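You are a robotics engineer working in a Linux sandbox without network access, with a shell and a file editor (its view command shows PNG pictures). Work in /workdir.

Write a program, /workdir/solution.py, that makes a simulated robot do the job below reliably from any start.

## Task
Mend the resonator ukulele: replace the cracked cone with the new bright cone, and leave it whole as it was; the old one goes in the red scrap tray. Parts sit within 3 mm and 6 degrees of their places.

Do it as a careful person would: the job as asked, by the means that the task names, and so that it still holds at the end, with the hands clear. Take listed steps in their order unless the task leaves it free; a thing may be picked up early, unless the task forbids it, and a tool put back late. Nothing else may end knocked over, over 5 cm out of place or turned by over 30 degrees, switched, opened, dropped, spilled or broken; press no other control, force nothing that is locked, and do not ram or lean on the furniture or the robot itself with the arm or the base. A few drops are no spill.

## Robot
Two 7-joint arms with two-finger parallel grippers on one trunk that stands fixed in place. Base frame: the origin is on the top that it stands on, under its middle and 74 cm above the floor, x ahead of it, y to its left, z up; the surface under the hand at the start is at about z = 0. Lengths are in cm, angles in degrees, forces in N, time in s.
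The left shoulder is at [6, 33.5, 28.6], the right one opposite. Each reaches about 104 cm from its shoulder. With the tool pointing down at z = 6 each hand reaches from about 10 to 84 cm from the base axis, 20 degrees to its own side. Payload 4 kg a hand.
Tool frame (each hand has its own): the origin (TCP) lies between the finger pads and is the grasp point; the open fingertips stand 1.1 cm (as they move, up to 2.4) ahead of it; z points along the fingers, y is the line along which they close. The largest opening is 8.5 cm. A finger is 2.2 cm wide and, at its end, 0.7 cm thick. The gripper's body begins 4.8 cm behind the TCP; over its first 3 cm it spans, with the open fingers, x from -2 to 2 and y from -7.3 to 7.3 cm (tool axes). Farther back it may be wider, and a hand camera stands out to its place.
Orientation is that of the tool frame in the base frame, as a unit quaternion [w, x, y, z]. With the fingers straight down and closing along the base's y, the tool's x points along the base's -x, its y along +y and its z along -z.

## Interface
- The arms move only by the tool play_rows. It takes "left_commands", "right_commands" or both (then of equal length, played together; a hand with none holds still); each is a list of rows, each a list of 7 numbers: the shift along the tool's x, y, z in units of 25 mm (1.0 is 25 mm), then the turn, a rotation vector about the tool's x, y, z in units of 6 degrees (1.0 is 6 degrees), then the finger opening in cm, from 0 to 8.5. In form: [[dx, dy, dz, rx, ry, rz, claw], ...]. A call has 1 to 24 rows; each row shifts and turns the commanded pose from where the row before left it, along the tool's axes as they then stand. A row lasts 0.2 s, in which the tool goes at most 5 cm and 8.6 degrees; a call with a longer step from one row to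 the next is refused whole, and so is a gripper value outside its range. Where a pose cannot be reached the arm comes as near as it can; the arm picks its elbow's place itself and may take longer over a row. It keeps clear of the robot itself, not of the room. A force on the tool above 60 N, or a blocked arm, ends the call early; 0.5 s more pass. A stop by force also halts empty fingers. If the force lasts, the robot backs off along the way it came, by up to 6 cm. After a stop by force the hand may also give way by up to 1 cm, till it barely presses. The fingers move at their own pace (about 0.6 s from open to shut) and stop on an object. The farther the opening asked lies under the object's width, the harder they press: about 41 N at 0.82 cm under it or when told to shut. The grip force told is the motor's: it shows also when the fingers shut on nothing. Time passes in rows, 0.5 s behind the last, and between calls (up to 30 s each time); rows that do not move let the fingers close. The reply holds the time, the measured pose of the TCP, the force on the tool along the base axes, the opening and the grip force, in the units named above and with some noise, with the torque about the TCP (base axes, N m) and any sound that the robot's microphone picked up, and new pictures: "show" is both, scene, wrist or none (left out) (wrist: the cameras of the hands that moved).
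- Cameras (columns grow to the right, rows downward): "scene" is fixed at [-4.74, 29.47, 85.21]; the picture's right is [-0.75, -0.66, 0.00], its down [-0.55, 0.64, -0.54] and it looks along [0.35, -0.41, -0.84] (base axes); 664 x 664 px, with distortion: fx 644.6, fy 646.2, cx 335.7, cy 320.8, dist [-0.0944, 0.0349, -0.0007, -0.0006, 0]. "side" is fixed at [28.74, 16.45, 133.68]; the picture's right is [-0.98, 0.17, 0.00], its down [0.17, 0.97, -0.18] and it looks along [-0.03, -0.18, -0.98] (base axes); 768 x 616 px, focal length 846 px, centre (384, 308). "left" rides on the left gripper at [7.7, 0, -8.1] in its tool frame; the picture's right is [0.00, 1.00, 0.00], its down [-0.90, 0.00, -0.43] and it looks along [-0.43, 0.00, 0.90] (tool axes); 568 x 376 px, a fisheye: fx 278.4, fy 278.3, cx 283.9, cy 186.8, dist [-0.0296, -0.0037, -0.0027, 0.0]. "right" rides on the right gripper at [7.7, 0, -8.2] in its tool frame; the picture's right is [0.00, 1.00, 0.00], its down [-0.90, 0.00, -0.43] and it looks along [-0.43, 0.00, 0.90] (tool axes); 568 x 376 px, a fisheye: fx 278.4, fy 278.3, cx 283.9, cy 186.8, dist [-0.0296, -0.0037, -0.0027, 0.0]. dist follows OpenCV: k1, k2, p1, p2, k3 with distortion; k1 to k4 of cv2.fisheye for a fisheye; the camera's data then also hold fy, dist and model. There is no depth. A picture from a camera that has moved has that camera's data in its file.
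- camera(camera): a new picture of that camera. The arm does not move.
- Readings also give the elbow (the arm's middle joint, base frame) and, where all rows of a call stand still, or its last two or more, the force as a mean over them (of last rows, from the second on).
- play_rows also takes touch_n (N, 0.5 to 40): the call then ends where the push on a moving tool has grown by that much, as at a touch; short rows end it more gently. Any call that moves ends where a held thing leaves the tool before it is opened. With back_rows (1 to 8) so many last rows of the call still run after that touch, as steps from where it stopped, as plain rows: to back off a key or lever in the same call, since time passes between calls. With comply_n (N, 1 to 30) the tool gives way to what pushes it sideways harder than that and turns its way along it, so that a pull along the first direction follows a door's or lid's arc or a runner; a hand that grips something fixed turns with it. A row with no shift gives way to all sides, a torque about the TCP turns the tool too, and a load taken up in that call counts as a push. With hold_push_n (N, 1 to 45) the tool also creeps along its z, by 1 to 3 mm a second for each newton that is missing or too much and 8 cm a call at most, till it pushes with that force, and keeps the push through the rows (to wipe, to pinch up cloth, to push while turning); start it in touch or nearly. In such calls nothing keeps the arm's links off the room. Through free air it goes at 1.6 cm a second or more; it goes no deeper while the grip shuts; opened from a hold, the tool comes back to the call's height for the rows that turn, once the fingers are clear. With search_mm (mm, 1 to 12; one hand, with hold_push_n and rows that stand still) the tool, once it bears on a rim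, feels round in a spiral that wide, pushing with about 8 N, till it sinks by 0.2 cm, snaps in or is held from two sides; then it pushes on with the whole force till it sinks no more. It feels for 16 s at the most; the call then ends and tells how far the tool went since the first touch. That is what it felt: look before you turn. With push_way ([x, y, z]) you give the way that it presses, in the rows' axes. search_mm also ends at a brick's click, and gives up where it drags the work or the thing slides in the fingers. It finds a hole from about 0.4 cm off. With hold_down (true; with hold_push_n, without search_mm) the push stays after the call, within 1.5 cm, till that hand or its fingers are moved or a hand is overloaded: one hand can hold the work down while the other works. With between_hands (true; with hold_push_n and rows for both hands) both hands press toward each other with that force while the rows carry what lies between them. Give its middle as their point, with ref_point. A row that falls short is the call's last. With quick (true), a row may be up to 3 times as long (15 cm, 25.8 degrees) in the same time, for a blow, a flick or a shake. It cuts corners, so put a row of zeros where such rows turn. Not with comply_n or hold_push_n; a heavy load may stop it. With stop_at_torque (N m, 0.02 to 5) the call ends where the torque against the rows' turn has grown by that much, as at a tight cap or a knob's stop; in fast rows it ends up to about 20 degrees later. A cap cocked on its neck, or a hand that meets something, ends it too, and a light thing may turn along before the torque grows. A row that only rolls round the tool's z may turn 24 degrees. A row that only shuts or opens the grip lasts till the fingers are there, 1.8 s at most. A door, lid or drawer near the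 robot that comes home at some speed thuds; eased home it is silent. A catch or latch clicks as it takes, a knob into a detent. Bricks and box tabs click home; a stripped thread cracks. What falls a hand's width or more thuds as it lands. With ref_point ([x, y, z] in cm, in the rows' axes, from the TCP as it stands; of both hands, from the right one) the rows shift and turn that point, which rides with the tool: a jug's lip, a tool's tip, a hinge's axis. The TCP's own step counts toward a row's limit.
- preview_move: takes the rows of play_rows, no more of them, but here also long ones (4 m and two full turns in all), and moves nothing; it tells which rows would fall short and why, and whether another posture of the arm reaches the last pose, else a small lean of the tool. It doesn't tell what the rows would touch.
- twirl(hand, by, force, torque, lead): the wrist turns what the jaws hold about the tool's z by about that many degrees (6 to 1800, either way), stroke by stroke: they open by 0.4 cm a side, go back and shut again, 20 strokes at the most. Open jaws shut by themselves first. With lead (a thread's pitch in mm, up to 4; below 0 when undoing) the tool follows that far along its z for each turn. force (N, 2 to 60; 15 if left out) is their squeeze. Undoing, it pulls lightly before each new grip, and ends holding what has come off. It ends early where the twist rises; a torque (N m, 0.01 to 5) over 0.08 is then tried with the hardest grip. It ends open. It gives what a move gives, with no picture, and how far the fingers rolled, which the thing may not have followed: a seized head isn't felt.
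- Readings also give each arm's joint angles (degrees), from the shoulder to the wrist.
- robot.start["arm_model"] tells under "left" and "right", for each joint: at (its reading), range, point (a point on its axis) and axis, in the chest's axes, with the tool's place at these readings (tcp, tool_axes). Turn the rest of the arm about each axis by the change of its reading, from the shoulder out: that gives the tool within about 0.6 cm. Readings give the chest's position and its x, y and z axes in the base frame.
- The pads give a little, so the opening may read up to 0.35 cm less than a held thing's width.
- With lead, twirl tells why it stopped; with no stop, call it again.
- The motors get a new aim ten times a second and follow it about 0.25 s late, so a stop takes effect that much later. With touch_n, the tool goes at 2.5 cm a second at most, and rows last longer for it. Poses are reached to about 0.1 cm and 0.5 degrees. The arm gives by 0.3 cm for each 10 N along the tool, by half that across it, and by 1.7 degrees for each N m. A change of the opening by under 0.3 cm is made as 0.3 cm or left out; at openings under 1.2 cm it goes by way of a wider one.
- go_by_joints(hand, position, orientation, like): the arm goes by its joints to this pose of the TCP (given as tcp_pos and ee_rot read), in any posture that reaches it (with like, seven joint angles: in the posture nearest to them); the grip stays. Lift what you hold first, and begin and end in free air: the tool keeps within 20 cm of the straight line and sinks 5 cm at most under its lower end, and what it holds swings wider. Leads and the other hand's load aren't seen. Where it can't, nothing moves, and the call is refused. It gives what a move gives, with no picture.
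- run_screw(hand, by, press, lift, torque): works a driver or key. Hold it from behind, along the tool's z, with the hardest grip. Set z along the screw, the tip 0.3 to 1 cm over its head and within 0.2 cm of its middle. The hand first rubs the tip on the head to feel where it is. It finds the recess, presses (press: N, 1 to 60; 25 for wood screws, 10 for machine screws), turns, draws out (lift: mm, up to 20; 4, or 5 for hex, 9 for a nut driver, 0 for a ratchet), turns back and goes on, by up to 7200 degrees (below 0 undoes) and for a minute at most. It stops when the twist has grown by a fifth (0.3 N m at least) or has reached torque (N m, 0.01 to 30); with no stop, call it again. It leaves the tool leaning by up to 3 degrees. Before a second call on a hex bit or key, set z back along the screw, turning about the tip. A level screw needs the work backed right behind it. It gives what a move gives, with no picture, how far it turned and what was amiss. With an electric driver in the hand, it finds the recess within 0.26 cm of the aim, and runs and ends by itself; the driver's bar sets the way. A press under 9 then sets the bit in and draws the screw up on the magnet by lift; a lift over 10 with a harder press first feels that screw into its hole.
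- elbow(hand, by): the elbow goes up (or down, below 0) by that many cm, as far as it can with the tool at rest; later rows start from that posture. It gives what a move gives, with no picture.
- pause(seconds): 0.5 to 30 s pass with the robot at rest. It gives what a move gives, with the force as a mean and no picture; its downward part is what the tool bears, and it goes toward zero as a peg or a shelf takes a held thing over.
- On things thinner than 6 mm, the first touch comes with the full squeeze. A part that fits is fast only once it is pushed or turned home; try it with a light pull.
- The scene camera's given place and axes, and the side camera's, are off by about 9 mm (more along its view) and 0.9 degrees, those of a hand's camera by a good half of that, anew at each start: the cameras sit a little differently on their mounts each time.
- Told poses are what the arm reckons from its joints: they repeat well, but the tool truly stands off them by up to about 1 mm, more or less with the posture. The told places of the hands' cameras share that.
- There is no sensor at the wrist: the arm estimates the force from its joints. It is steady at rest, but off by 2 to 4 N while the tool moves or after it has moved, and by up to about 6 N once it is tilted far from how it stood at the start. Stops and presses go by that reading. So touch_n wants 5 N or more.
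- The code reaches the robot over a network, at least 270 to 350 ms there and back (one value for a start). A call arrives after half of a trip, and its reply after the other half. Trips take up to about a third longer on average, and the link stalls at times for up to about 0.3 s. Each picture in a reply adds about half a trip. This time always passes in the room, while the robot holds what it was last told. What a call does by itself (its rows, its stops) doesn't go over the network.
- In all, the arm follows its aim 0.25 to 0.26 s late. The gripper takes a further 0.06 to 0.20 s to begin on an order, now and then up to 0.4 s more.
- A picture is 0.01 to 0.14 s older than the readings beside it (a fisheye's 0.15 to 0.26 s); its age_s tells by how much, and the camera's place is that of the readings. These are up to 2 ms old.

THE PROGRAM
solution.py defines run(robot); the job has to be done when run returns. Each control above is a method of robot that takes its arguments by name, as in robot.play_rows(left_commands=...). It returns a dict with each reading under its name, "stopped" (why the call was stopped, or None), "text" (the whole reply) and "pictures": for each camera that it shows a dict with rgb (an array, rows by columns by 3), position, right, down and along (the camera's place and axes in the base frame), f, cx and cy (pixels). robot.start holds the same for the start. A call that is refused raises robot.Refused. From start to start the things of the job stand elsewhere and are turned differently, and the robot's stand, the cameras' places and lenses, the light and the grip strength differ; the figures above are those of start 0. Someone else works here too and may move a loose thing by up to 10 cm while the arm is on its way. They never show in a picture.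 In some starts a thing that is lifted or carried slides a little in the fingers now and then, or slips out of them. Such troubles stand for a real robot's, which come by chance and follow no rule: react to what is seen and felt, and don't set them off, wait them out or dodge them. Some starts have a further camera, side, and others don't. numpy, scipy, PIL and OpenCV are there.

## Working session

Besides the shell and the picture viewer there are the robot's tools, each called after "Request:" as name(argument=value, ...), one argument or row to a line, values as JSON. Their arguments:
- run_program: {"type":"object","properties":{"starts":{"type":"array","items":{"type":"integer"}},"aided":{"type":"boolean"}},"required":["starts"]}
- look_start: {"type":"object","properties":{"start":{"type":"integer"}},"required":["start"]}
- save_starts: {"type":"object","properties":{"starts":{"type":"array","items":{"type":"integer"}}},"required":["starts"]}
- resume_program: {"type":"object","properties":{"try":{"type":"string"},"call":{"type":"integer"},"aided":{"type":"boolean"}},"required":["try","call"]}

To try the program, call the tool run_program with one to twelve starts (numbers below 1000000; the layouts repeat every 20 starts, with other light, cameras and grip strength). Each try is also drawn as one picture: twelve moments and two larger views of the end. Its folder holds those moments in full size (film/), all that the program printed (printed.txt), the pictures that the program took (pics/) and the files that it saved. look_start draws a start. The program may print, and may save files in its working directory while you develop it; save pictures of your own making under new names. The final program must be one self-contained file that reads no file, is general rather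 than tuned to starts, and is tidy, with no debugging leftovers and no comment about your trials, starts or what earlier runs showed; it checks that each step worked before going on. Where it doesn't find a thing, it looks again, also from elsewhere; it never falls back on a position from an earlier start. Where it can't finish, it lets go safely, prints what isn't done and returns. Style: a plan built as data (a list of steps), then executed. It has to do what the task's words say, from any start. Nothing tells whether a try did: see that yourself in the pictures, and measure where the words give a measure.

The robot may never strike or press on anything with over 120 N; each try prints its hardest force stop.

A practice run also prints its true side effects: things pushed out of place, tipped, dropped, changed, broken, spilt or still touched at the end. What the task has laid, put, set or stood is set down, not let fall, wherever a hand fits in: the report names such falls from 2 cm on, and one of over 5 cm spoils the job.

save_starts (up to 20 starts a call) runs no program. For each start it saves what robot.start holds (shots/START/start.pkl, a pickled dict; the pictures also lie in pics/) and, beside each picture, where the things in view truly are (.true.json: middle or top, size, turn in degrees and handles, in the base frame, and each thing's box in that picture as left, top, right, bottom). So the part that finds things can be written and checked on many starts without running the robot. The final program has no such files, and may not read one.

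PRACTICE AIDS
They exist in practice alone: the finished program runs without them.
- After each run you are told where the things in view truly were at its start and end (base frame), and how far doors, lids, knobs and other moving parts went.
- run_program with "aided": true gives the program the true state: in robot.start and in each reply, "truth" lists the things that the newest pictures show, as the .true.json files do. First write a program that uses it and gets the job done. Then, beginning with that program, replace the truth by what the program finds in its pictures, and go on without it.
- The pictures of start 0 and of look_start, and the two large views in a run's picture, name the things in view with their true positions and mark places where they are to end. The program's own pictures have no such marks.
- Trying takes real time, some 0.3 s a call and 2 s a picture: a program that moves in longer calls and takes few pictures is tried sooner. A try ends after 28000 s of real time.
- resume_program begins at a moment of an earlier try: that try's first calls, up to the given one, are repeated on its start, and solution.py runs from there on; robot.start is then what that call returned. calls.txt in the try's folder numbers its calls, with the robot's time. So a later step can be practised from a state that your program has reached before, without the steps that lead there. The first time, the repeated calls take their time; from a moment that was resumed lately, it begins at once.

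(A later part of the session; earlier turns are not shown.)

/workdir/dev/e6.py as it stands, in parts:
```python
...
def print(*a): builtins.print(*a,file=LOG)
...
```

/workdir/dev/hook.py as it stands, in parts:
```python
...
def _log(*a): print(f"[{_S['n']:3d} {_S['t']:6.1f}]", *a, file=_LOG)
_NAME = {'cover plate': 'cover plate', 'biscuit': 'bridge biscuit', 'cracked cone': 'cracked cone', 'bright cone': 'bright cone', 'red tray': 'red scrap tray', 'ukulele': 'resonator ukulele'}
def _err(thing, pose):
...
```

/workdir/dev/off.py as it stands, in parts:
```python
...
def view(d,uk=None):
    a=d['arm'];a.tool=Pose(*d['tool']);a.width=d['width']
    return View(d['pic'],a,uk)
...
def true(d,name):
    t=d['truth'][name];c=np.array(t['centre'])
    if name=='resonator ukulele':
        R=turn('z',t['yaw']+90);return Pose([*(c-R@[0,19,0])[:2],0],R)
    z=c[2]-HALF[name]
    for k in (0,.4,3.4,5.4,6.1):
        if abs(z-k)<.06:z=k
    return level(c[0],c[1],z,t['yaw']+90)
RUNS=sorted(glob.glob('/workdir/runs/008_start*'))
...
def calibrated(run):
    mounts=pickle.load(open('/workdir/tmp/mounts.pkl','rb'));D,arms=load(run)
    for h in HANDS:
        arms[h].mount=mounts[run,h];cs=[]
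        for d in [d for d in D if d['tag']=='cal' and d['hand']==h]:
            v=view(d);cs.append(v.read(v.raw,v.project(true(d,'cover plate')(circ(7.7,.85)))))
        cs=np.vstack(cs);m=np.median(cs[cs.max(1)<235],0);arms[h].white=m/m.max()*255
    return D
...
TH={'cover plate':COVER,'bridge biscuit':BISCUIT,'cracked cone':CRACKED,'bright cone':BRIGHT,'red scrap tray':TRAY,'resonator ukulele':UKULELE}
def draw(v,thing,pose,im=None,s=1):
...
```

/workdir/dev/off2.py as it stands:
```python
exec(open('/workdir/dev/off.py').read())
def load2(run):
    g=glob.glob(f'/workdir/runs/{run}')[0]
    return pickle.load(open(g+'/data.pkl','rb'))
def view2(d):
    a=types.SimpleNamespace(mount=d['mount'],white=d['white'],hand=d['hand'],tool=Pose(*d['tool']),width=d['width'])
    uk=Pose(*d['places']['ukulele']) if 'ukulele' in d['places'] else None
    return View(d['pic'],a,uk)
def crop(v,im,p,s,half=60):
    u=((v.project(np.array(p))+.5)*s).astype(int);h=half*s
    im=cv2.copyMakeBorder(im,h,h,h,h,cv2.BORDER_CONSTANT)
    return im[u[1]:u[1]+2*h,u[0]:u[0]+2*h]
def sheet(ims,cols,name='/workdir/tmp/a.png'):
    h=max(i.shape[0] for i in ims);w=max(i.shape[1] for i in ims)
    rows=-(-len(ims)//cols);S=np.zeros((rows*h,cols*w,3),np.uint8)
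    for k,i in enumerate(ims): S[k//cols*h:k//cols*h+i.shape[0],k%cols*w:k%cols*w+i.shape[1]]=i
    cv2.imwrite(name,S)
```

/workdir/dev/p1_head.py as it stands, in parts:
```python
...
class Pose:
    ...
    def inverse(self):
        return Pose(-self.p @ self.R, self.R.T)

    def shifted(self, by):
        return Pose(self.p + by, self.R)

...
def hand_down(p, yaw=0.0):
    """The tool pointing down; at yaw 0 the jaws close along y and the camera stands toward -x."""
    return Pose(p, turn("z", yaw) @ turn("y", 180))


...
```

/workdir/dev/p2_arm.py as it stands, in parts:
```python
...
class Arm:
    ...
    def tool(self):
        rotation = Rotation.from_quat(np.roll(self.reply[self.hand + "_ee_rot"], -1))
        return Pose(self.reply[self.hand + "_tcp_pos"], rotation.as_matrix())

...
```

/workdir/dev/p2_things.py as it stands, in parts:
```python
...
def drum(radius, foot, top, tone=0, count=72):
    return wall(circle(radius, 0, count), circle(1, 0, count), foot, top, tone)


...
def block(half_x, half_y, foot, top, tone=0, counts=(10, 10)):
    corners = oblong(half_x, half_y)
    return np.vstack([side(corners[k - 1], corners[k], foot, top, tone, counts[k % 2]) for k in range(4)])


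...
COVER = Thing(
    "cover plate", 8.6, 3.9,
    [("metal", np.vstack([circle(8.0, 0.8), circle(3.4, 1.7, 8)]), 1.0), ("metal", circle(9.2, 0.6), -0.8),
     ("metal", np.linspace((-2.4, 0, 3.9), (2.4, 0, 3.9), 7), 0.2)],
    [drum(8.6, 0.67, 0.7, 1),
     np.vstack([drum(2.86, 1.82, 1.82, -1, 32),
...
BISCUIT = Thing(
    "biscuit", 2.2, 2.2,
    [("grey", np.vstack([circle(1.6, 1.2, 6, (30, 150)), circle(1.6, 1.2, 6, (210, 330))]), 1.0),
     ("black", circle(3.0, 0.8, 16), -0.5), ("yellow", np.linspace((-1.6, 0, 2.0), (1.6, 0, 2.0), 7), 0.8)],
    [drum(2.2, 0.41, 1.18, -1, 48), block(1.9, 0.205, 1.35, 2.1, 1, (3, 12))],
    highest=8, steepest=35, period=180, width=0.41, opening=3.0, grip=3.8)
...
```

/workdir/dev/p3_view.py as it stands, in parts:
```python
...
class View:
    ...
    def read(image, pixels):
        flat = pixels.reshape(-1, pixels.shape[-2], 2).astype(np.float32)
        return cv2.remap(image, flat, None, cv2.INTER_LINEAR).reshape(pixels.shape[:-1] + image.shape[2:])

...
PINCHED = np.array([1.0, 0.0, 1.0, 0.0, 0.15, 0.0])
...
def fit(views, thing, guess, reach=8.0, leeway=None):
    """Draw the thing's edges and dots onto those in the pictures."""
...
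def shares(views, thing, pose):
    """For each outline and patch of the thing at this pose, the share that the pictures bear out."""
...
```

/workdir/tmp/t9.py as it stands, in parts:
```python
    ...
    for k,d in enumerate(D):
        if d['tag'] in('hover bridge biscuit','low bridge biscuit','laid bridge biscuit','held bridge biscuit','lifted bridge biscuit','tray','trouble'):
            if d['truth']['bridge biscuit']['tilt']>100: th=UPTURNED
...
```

```bash
cd /workdir && cat > tmp/u2.py <<'EOF'
exec(open('/workdir/dev/off2.py').read())
D=load2('010_start1');ims=[]
for ks in ((56,57),(58,59),(60,),(22,)):
    vs=[view2(D[k]) for k in ks];t=true(D[ks[-1]],'bridge biscuit')
    pose=fit(vs,BISCUIT,t)
    print(ks,pose.p-t.p,pose.tilt,pose.R[:,2],shares(vs,BISCUIT,pose))
    for v in vs: ims.append(crop(v,draw(v,BISCUIT,pose,s=5),pose([0,0,1]),5,48))
sheet(ims,3)
EOF
python3 tmp/u2.py
```

```text
(56, 57) [-0.12  0.09 -0.06] 4.456504748868378 [0.08 0.02 1.  ] [0.97 0.77 1.   0.79 1.  ]
(58, 59) [-0.14  0.08 -0.06] 6.006337453141549 [0.1  0.02 0.99] [0.97 0.77 1.   0.88 1.  ]
(60,) [ 0.    0.11 -0.19] 0.5905137920567896 [-0.    0.01  1.  ] [0.94 0.95 1.   0.77 0.97]
(22,) [-0.03  0.18 -0.19] 0.4372924816757271 [0.   0.01 1.  ] [0.9  0.86 1.   0.97 1.  ]
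```

View /workdir/tmp/a.png

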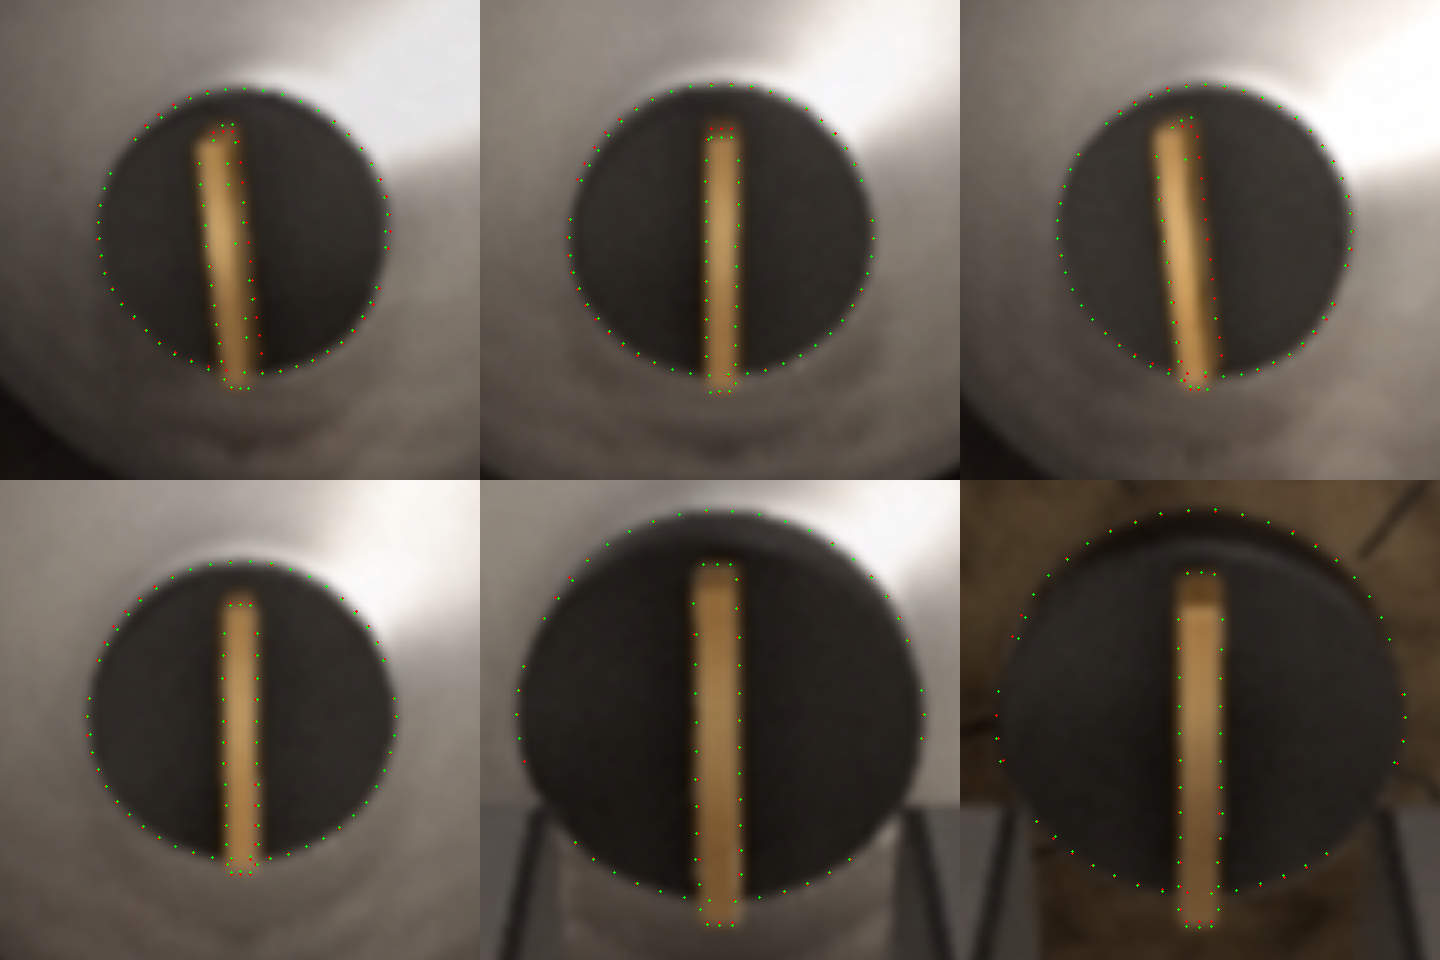

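```bash
cd /workdir && cat > tmp/u3.py <<'EOF'
exec(open('/workdir/dev/off2.py').read())
sets=[]
D=load2('010_start1')
for ks in ((20,21),(22,),(27,),(50,51),(52,),(56,57),(58,59),(60,),(64,),(67,68),(69,),(73,74),(75,76)):
    sets.append(('two' if len(ks)==2 else 'one',[view2(D[k]) for k in ks],true(D[ks[-1]],'bridge biscuit')))
for run in RUNS:
    D=calibrated(run)
    for d in D:
        if d['tag'] in ('hover bridge biscuit','low bridge biscuit','laid bridge biscuit') and d['truth']['bridge biscuit']['tilt']==0:
            sets.append((d['tag'].split()[0],[view(d)],true(d,'bridge biscuit')))
def test(name,th):
    out={}
    for tag,vs,t in sets:
        p=fit(vs,th,t.shifted([.1,-.1,.1]));out.setdefault(tag,[]).append([*(p([0,0,1.1])-t([0,0,1.1])),p.tilt,*shares(vs,th,p)[:2]])
    print(name)
    for tag,v in out.items():
        v=np.array(v);print('  ',tag,len(v),'mean',v.mean(0),'sd',v.std(0)[:4],'max tilt',v[:,3].max().round(1),'min sh',v[:,4:].min(0))
test('now',BISCUIT)
for r in (2.2,2.17):
  test(f'both {r}',replace(BISCUIT,outlines=[drum(r,.41,1.18,-1,48),np.vstack([block(1.9,.205,1.35,2.1,1,(3,12)),block(1.9,.205,2.1,2.1,1,(3,12))])]))
  test(f'top {r}',replace(BISCUIT,outlines=[drum(r,.41,1.18,-1,48),block(1.9,.205,2.1,2.1,1,(3,12))]))
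test('2.17',replace(BISCUIT,outlines=[drum(2.17,.41,1.18,-1,48),BISCUIT.outlines[1]]))
EOF
python3 tmp/u3.py
```

```text
now
   two 7 mean [-0.05  0.11 -0.06  2.53  0.92  0.82] sd [0.03 0.03 0.09 1.81] max tilt 5.9 min sh [0.71 0.72]
   one 6 mean [-0.04  0.13 -0.03  1.    0.91  0.92] sd [0.04 0.05 0.13 0.66] max tilt 1.9 min sh [0.79 0.86]
   hover 19 mean [-0.02 -0.    0.03  1.27  0.83  0.91] sd [0.06 0.06 0.09 0.98] max tilt 3.6 min sh [0.68 0.86]
   low 19 mean [ 0.02  0.   -0.08  0.82  0.87  0.92] sd [0.05 0.06 0.11 0.36] max tilt 1.9 min sh [0.75 0.86]
   laid 17 mean [ 0.01 -0.01 -0.03  1.27  0.93  0.94] sd [0.09 0.05 0.21 1.72] max tilt 7.8 min sh [0.77 0.86]
both 2.2
   two 7 mean [-0.06  0.11 -0.05  1.89  0.92  0.88] sd [0.03 0.03 0.08 1.73] max tilt 5.1 min sh [0.71 0.84]
   one 6 mean [-0.04  0.13 -0.04  0.52  0.91  0.95] sd [0.04 0.05 0.1  0.33] max tilt 1.0 min sh [0.79 0.91]
   hover 19 mean [-0.02 -0.    0.02  0.67  0.84  0.95] sd [0.06 0.06 0.08 0.39] max tilt 1.6 min sh [0.7  0.93]
   low 19 mean [ 0.02  0.   -0.08  0.67  0.87  0.94] sd [0.06 0.06 0.1  0.36] max tilt 1.2 min sh [0.74 0.85]
   laid 17 mean [ 0.01 -0.01 -0.04  0.79  0.93  0.95] sd [0.08 0.05 0.17 0.75] max tilt 3.6 min sh [0.79 0.93]
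top 2.2
   two 7 mean [-0.05  0.11 -0.06  2.03  0.92  0.92] sd [0.03 0.03 0.09 1.8 ] max tilt 5.1 min sh [0.71 0.85]
   one 6 mean [-0.03  0.13 -0.05  0.52  0.91  0.93] sd [0.04 0.05 0.1  0.41] max tilt 1.3 min sh [0.77 0.86]
   hover 19 mean [-0.02 -0.    0.02  1.05  0.83  0.95] sd [0.06 0.06 0.08 1.39] max tilt 6.7 min sh [0.66 0.86]
   low 19 mean [ 0.03  0.   -0.1   0.67  0.88  0.92] sd [0.05 0.06 0.11 0.37] max tilt 1.2 min sh [0.77 0.86]
   laid 17 mean [ 0.01 -0.01 -0.07  1.96  0.93  0.94] sd [0.09 0.05 0.16 2.07] max tilt 5.7 min sh [0.79 0.86]
both 2.17
   two 7 mean [-0.09  0.11 -0.01  0.8   0.91  0.9 ] sd [0.03 0.03 0.08 0.23] max tilt 1.1 min sh [0.71 0.86]
   one 6 mean [-0.13  0.14  0.15  0.91  0.91  0.96] sd [0.05 0.05 0.13 0.39] max tilt 1.4 min sh [0.79 0.93]
   hover 19 mean [-0.1  -0.    0.22  0.9   0.83  0.95] sd [0.06 0.05 0.13 0.44] max tilt 1.5 min sh [0.66 0.93]
   low 19 mean [-0.08  0.    0.11  0.94  0.87  0.97] sd [0.05 0.06 0.07 0.43] max tilt 1.8 min sh [0.74 0.93]
   laid 17 mean [-0.08 -0.01  0.18  0.98  0.93  0.95] sd [0.08 0.05 0.19 0.88] max tilt 3.7 min sh [0.79 0.93]
top 2.17
   two 7 mean [-0.1   0.12  0.01  1.06  0.91  0.95] sd [0.03 0.03 0.1  0.75] max tilt 2.8 min sh [0.72 0.82]
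   one 6 mean [-0.13  0.14  0.17  1.24  0.91  0.92] sd [0.05 0.05 0.16 1.1 ] max tilt 3.5 min sh [0.79 0.77]
   hover 19 mean [-0.11 -0.    0.26  1.33  0.83  0.95] sd [0.06 0.05 0.12 1.39] max tilt 5.9 min sh [0.66 0.92]
   low 19 mean [-0.08  0.    0.09  0.82  0.87  0.95] sd [0.05 0.06 0.1  0.38] max tilt 1.6 min sh [0.77 0.89]
   laid 17 mean [-0.09 -0.01  0.19  1.88  0.93  0.95] sd [0.09 0.05 0.2  1.65] max tilt 4.9 min sh [0.79 0.92]
2.17
   two 7 mean [-0.1   0.12  0.02  1.34  0.91  0.82] sd [0.03 0.03 0.1  0.52] max tilt 2.3 min sh [0.72 0.71]
   one 6 mean [-0.13  0.14  0.19  1.61  0.91  0.92] sd [0.05 0.05 0.17 0.88] max tilt 3.1 min sh [0.79 0.86]
   hover 19 mean [-0.11 -0.    0.26  1.97  0.83  0.91] sd [0.06 0.05 0.13 0.92] max tilt 4.2 min sh [0.66 0.86]
   low 19 mean [-0.04  0.    0.07  1.29  0.85  0.95] sd [0.16 0.06 0.22 0.48] max tilt 2.5 min sh [0.52 0.95]
   laid 17 mean [-0.09 -0.01  0.21  1.28  0.93  0.93] sd [0.08 0.05 0.22 0.88] max tilt 3.3 min sh [0.79 0.86]
```

```bash
cd /workdir && cat > tmp/u4.py <<'EOF'
exec(open('/workdir/dev/off2.py').read())
D=load2('010_start1');ims=[]
for k in (16,17,18,80,81,82):
    d=D[k];v=view2(d);hold=hand_down([0,0,4.5]).inverse()
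    nominal=v.tool*hold
    pose=fit([v],COVER,nominal,12.0,PINCHED)
    print(k,(v.tool.inverse()*pose).p,shares([v],COVER,pose),shares([v],COVER,nominal))
    ims.append(draw(v,COVER,pose,s=1))
sheet(ims,3)
EOF
python3 tmp/u4.py
```

```text
16 [0.07 0.   4.36] [0.41 0.19 0.3  0.93 0.74 1.  ] [0.2  0.19 0.02 0.93 0.71 1.  ]
17 [0.  0.  4.6] [0.54 0.29 0.49 0.92 0.95 0.99] [0.37 0.23 0.09 0.92 0.95 1.  ]
18 [-0.01  0.    4.55] [0.67 0.31 0.67 0.89 0.95 0.92] [0.75 0.3  0.58 0.89 0.95 0.93]
80 [-0.11  0.    4.58] [0.54 0.35 0.46 0.91 0.95 0.97] [0.37 0.23 0.04 0.9  0.95 0.97]
81 [-0.08  0.    4.69] [0.45 0.17 0.18 0.94 0.76 1.  ] [0.14 0.06 0.02 0.93 0.83 1.  ]
82 [-0.09  0.    4.24] [0.42 0.19 0.21 0.91 0.77 1.  ] [0.22 0.15 0.02 0.92 0.72 1.  ]
```

View /workdir/tmp/a.png

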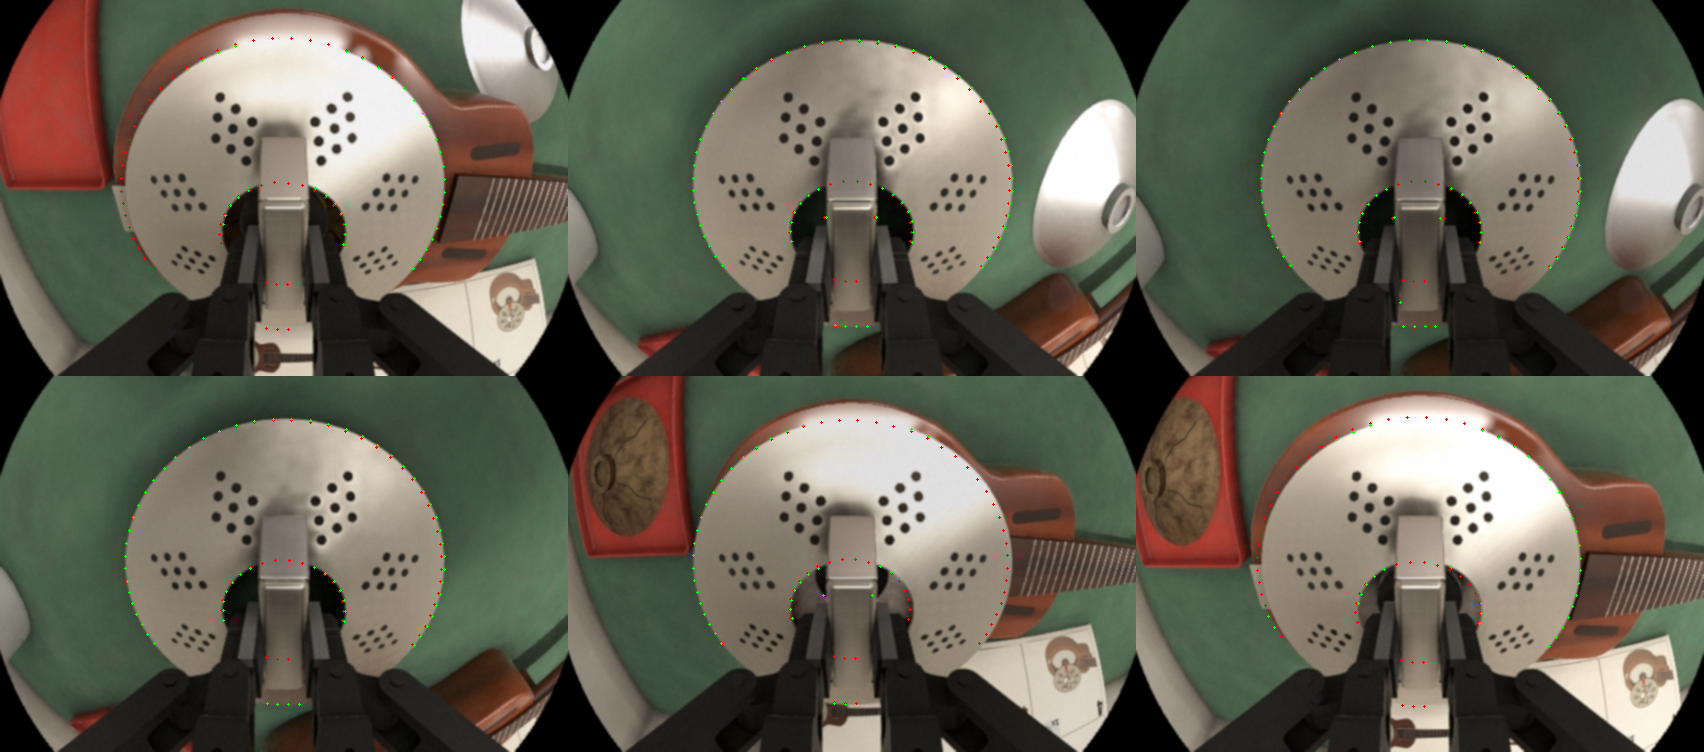

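```bash
cd /workdir && cat > tmp/u4.py <<'EOF'
exec(open('/workdir/dev/off2.py').read())
D=load2('010_start1');ims=[]
def rep(tag,v,th,t):
    nominal=v.tool*hand_down([0,0,th.grip]).inverse()
    pose=fit([v],th,nominal,12.0)
    print(tag,(v.tool.inverse()*pose).p,'err',pose([0,0,th.height/2])-t['centre'],round(pose.tilt,1),t['tilt'],shares([v],th,pose)[:3])
for k in (16,17,18,80,81,82):
    d=D[k];rep(k,view2(d),COVER,d['truth']['cover plate'])
for run in RUNS:
    D=calibrated(run)
    for d in D:
        if d['tag'].startswith(('held','lifted')) and 'biscuit' not in d['tag']:
            n=d['tag'].split(' ',1)[1]
            if d['tag'].startswith('held') or 'cone' in n and d['truth'][n]['tilt']>2: rep(run[-3:]+' '+d['tag'],view(d),TH[n],d['truth'][n])
EOF
python3 tmp/u4.py
```

```text
16 [0.03 0.1  4.57] err [-0.02  0.17  0.03] 0.2 0 [0.82 0.7  0.98]
17 [0.05 0.08 4.51] err [0.07 0.12 0.01] 0.2 0 [0.97 0.7  0.97]
18 [0.01 0.06 4.52] err [0.06 0.08 0.01] 0.5 0 [0.97 0.66 0.96]
80 [-0.07  0.07  4.49] err [0.02 0.15 0.04] 0.1 0 [0.97 0.66 0.96]
81 [-0.03  0.13  4.49] err [-0.03  0.19  0.04] 0.5 0 [0.82 0.62 0.97]
82 [-0.13  0.11  4.44] err [-0.07  0.19 -0.06] 0.1 0 [0.81 0.65 0.98]
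t12 held cover plate [-0.13 -0.02  4.64] err [0.07 0.01 0.  ] 0.5 0 [0.97 0.69 0.98]
t12 held cracked cone [-0.05  0.03  4.57] err [ 0.04  0.02 -0.01] 0.4 0 [0.98 0.85 0.95]
t12 held bright cone [-0.   -0.02  4.53] err [-0.04 -0.06  0.04] 0.4 1 [0.98 0.81 0.96]
t16 held cover plate [0.05 0.02 4.54] err [-0.07 -0.05 -0.01] 0.3 0 [0.97 0.66 0.98]
t16 held cracked cone [ 0.04 -0.05  4.62] err [-0.   -0.02 -0.07] 0.4 0 [0.98 0.82 0.95]
t16 lifted bright cone [ 0.51 -0.01  3.88] err [-0.17  0.02  0.72] 4.0 14 [0.34 0.5  0.69]
t16 held bright cone [0.44 0.02 4.37] err [-0.19  0.03  0.22] 3.8 14 [0.24 0.47 0.71]
t16 held cover plate [ 0.06 -0.02  4.5 ] err [ 0.01 -0.01 -0.04] 0.3 0 [0.82 0.69 0.98]
t21 held cover plate [0.05 0.02 4.51] err [ 0.02  0.03 -0.04] 0.0 0 [0.97 0.67 0.98]
t21 held cracked cone [0.09 0.03 4.48] err [-0.06  0.07 -0.02] 0.2 0 [0.98 0.88 0.95]
t21 held bright cone [-0.03  0.    4.62] err [-0.01  0.01  0.  ] 0.2 0 [0.98 0.66 0.96]
t21 held cover plate [0.04 0.04 4.54] err [-0.07  0.01 -0.01] 0.1 0 [0.87 0.65 0.98]
t24 held cover plate [-0.03 -0.01  4.98] err [ 0.02 -0.05 -0.08] 0.4 0 [0.97 0.65 0.98]
t24 held cracked cone [-0.09 -0.02  4.62] err [ 0.06 -0.07  0.  ] 0.1 0 [0.98 0.85 0.94]
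t24 held bright cone [ 0.01 -0.02  4.49] err [-0.05 -0.03  0.06] 0.4 0 [0.98 0.71 0.95]
t24 held cover plate [-0.07 -0.04  4.57] err [ 0.03 -0.08 -0.08] 0.1 0 [0.79 0.65 0.98]
t27 held cover plate [0.08 0.02 4.55] err [-0.05  0.   -0.06] 0.3 0 [0.97 0.69 0.98]
t27 held cracked cone [ 0.03 -0.01  4.49] err [-0.05  0.01  0.06] 0.3 0 [0.98 0.75 0.95]
t27 held bright cone [ 0.07 -0.    4.51] err [-0.07  0.06 -0.02] 0.3 0 [0.98 0.88 0.93]
t27 held cover plate [ 0.   -0.02  4.56] err [-0.05  0.01  0.01] 0.2 0 [0.8  0.63 0.98]
rt3 held cover plate [0.06 0.01 4.51] err [-0.03  0.03  0.02] 0.2 0 [0.97 0.7  0.98]
t30 held cover plate [ 0.06 -0.03  5.52] err [ 0.01 -0.04 -0.02] 0.3 0 [0.97 0.77 0.98]
t30 held cracked cone [-0.01 -0.02  4.61] err [ 0.02 -0.03 -0.06] 0.5 0 [0.98 0.88 0.95]
t30 held bright cone [-0.05 -0.03  4.44] err [ 0.03 -0.1   0.13] 0.6 0 [0.98 0.75 0.91]
t30 held cover plate [ 0.09 -0.04  4.57] err [-0.04  0.   -0.03] 0.2 0 [0.8  0.67 0.98]
t33 held cover plate [-0.04  0.02  4.76] err [-0.01  0.07  0.  ] 0.2 1 [0.97 0.65 0.98]
t33 held cracked cone [-0.02  0.04  4.54] err [0.15 0.1  0.03] 0.5 0 [0.98 0.88 0.94]
t33 held bright cone [-0.06  0.03  4.57] err [ 0.02  0.07 -0.  ] 0.4 0 [0.98 0.85 0.95]
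t33 held cover plate [-0.07  0.05  4.51] err [0.1  0.12 0.02] 0.8 0 [0.81 0.65 0.98]
t37 held cover plate [ 0.03 -0.02  4.58] err [-0.04 -0.06 -0.04] 0.0 0 [0.97 0.67 0.98]
t37 held cracked cone [-0.05 -0.04  4.5 ] err [ 0.02 -0.07 -0.03] 0.3 0 [0.98 0.84 0.95]
t37 held bright cone [ 0.03 -0.03  4.56] err [-0.   -0.02 -0.04] 0.5 0 [0.98 0.84 0.97]
t37 held cover plate [-0.46 -0.03  4.93] err [ 0.03 -0.09  0.02] 7.1 7 [0.89 0.67 0.98]
rt8 held cover plate [0.15 0.07 4.61] err [0.   0.01 0.02] 0.3 0 [0.97 0.71 0.98]
rt8 held cracked cone [0.04 0.05 4.56] err [-0.02  0.03  0.04] 0.6 1 [0.98 0.85 0.96]
rt8 held bright cone [0.   0.05 4.53] err [-0.04  0.03  0.04] 0.6 1 [0.98 0.69 0.95]
rt8 held cover plate [-0.05 -0.19  5.11] err [ 0.1  -0.15  0.59] 5.2 0 [0.41 0.24 0.13]
```

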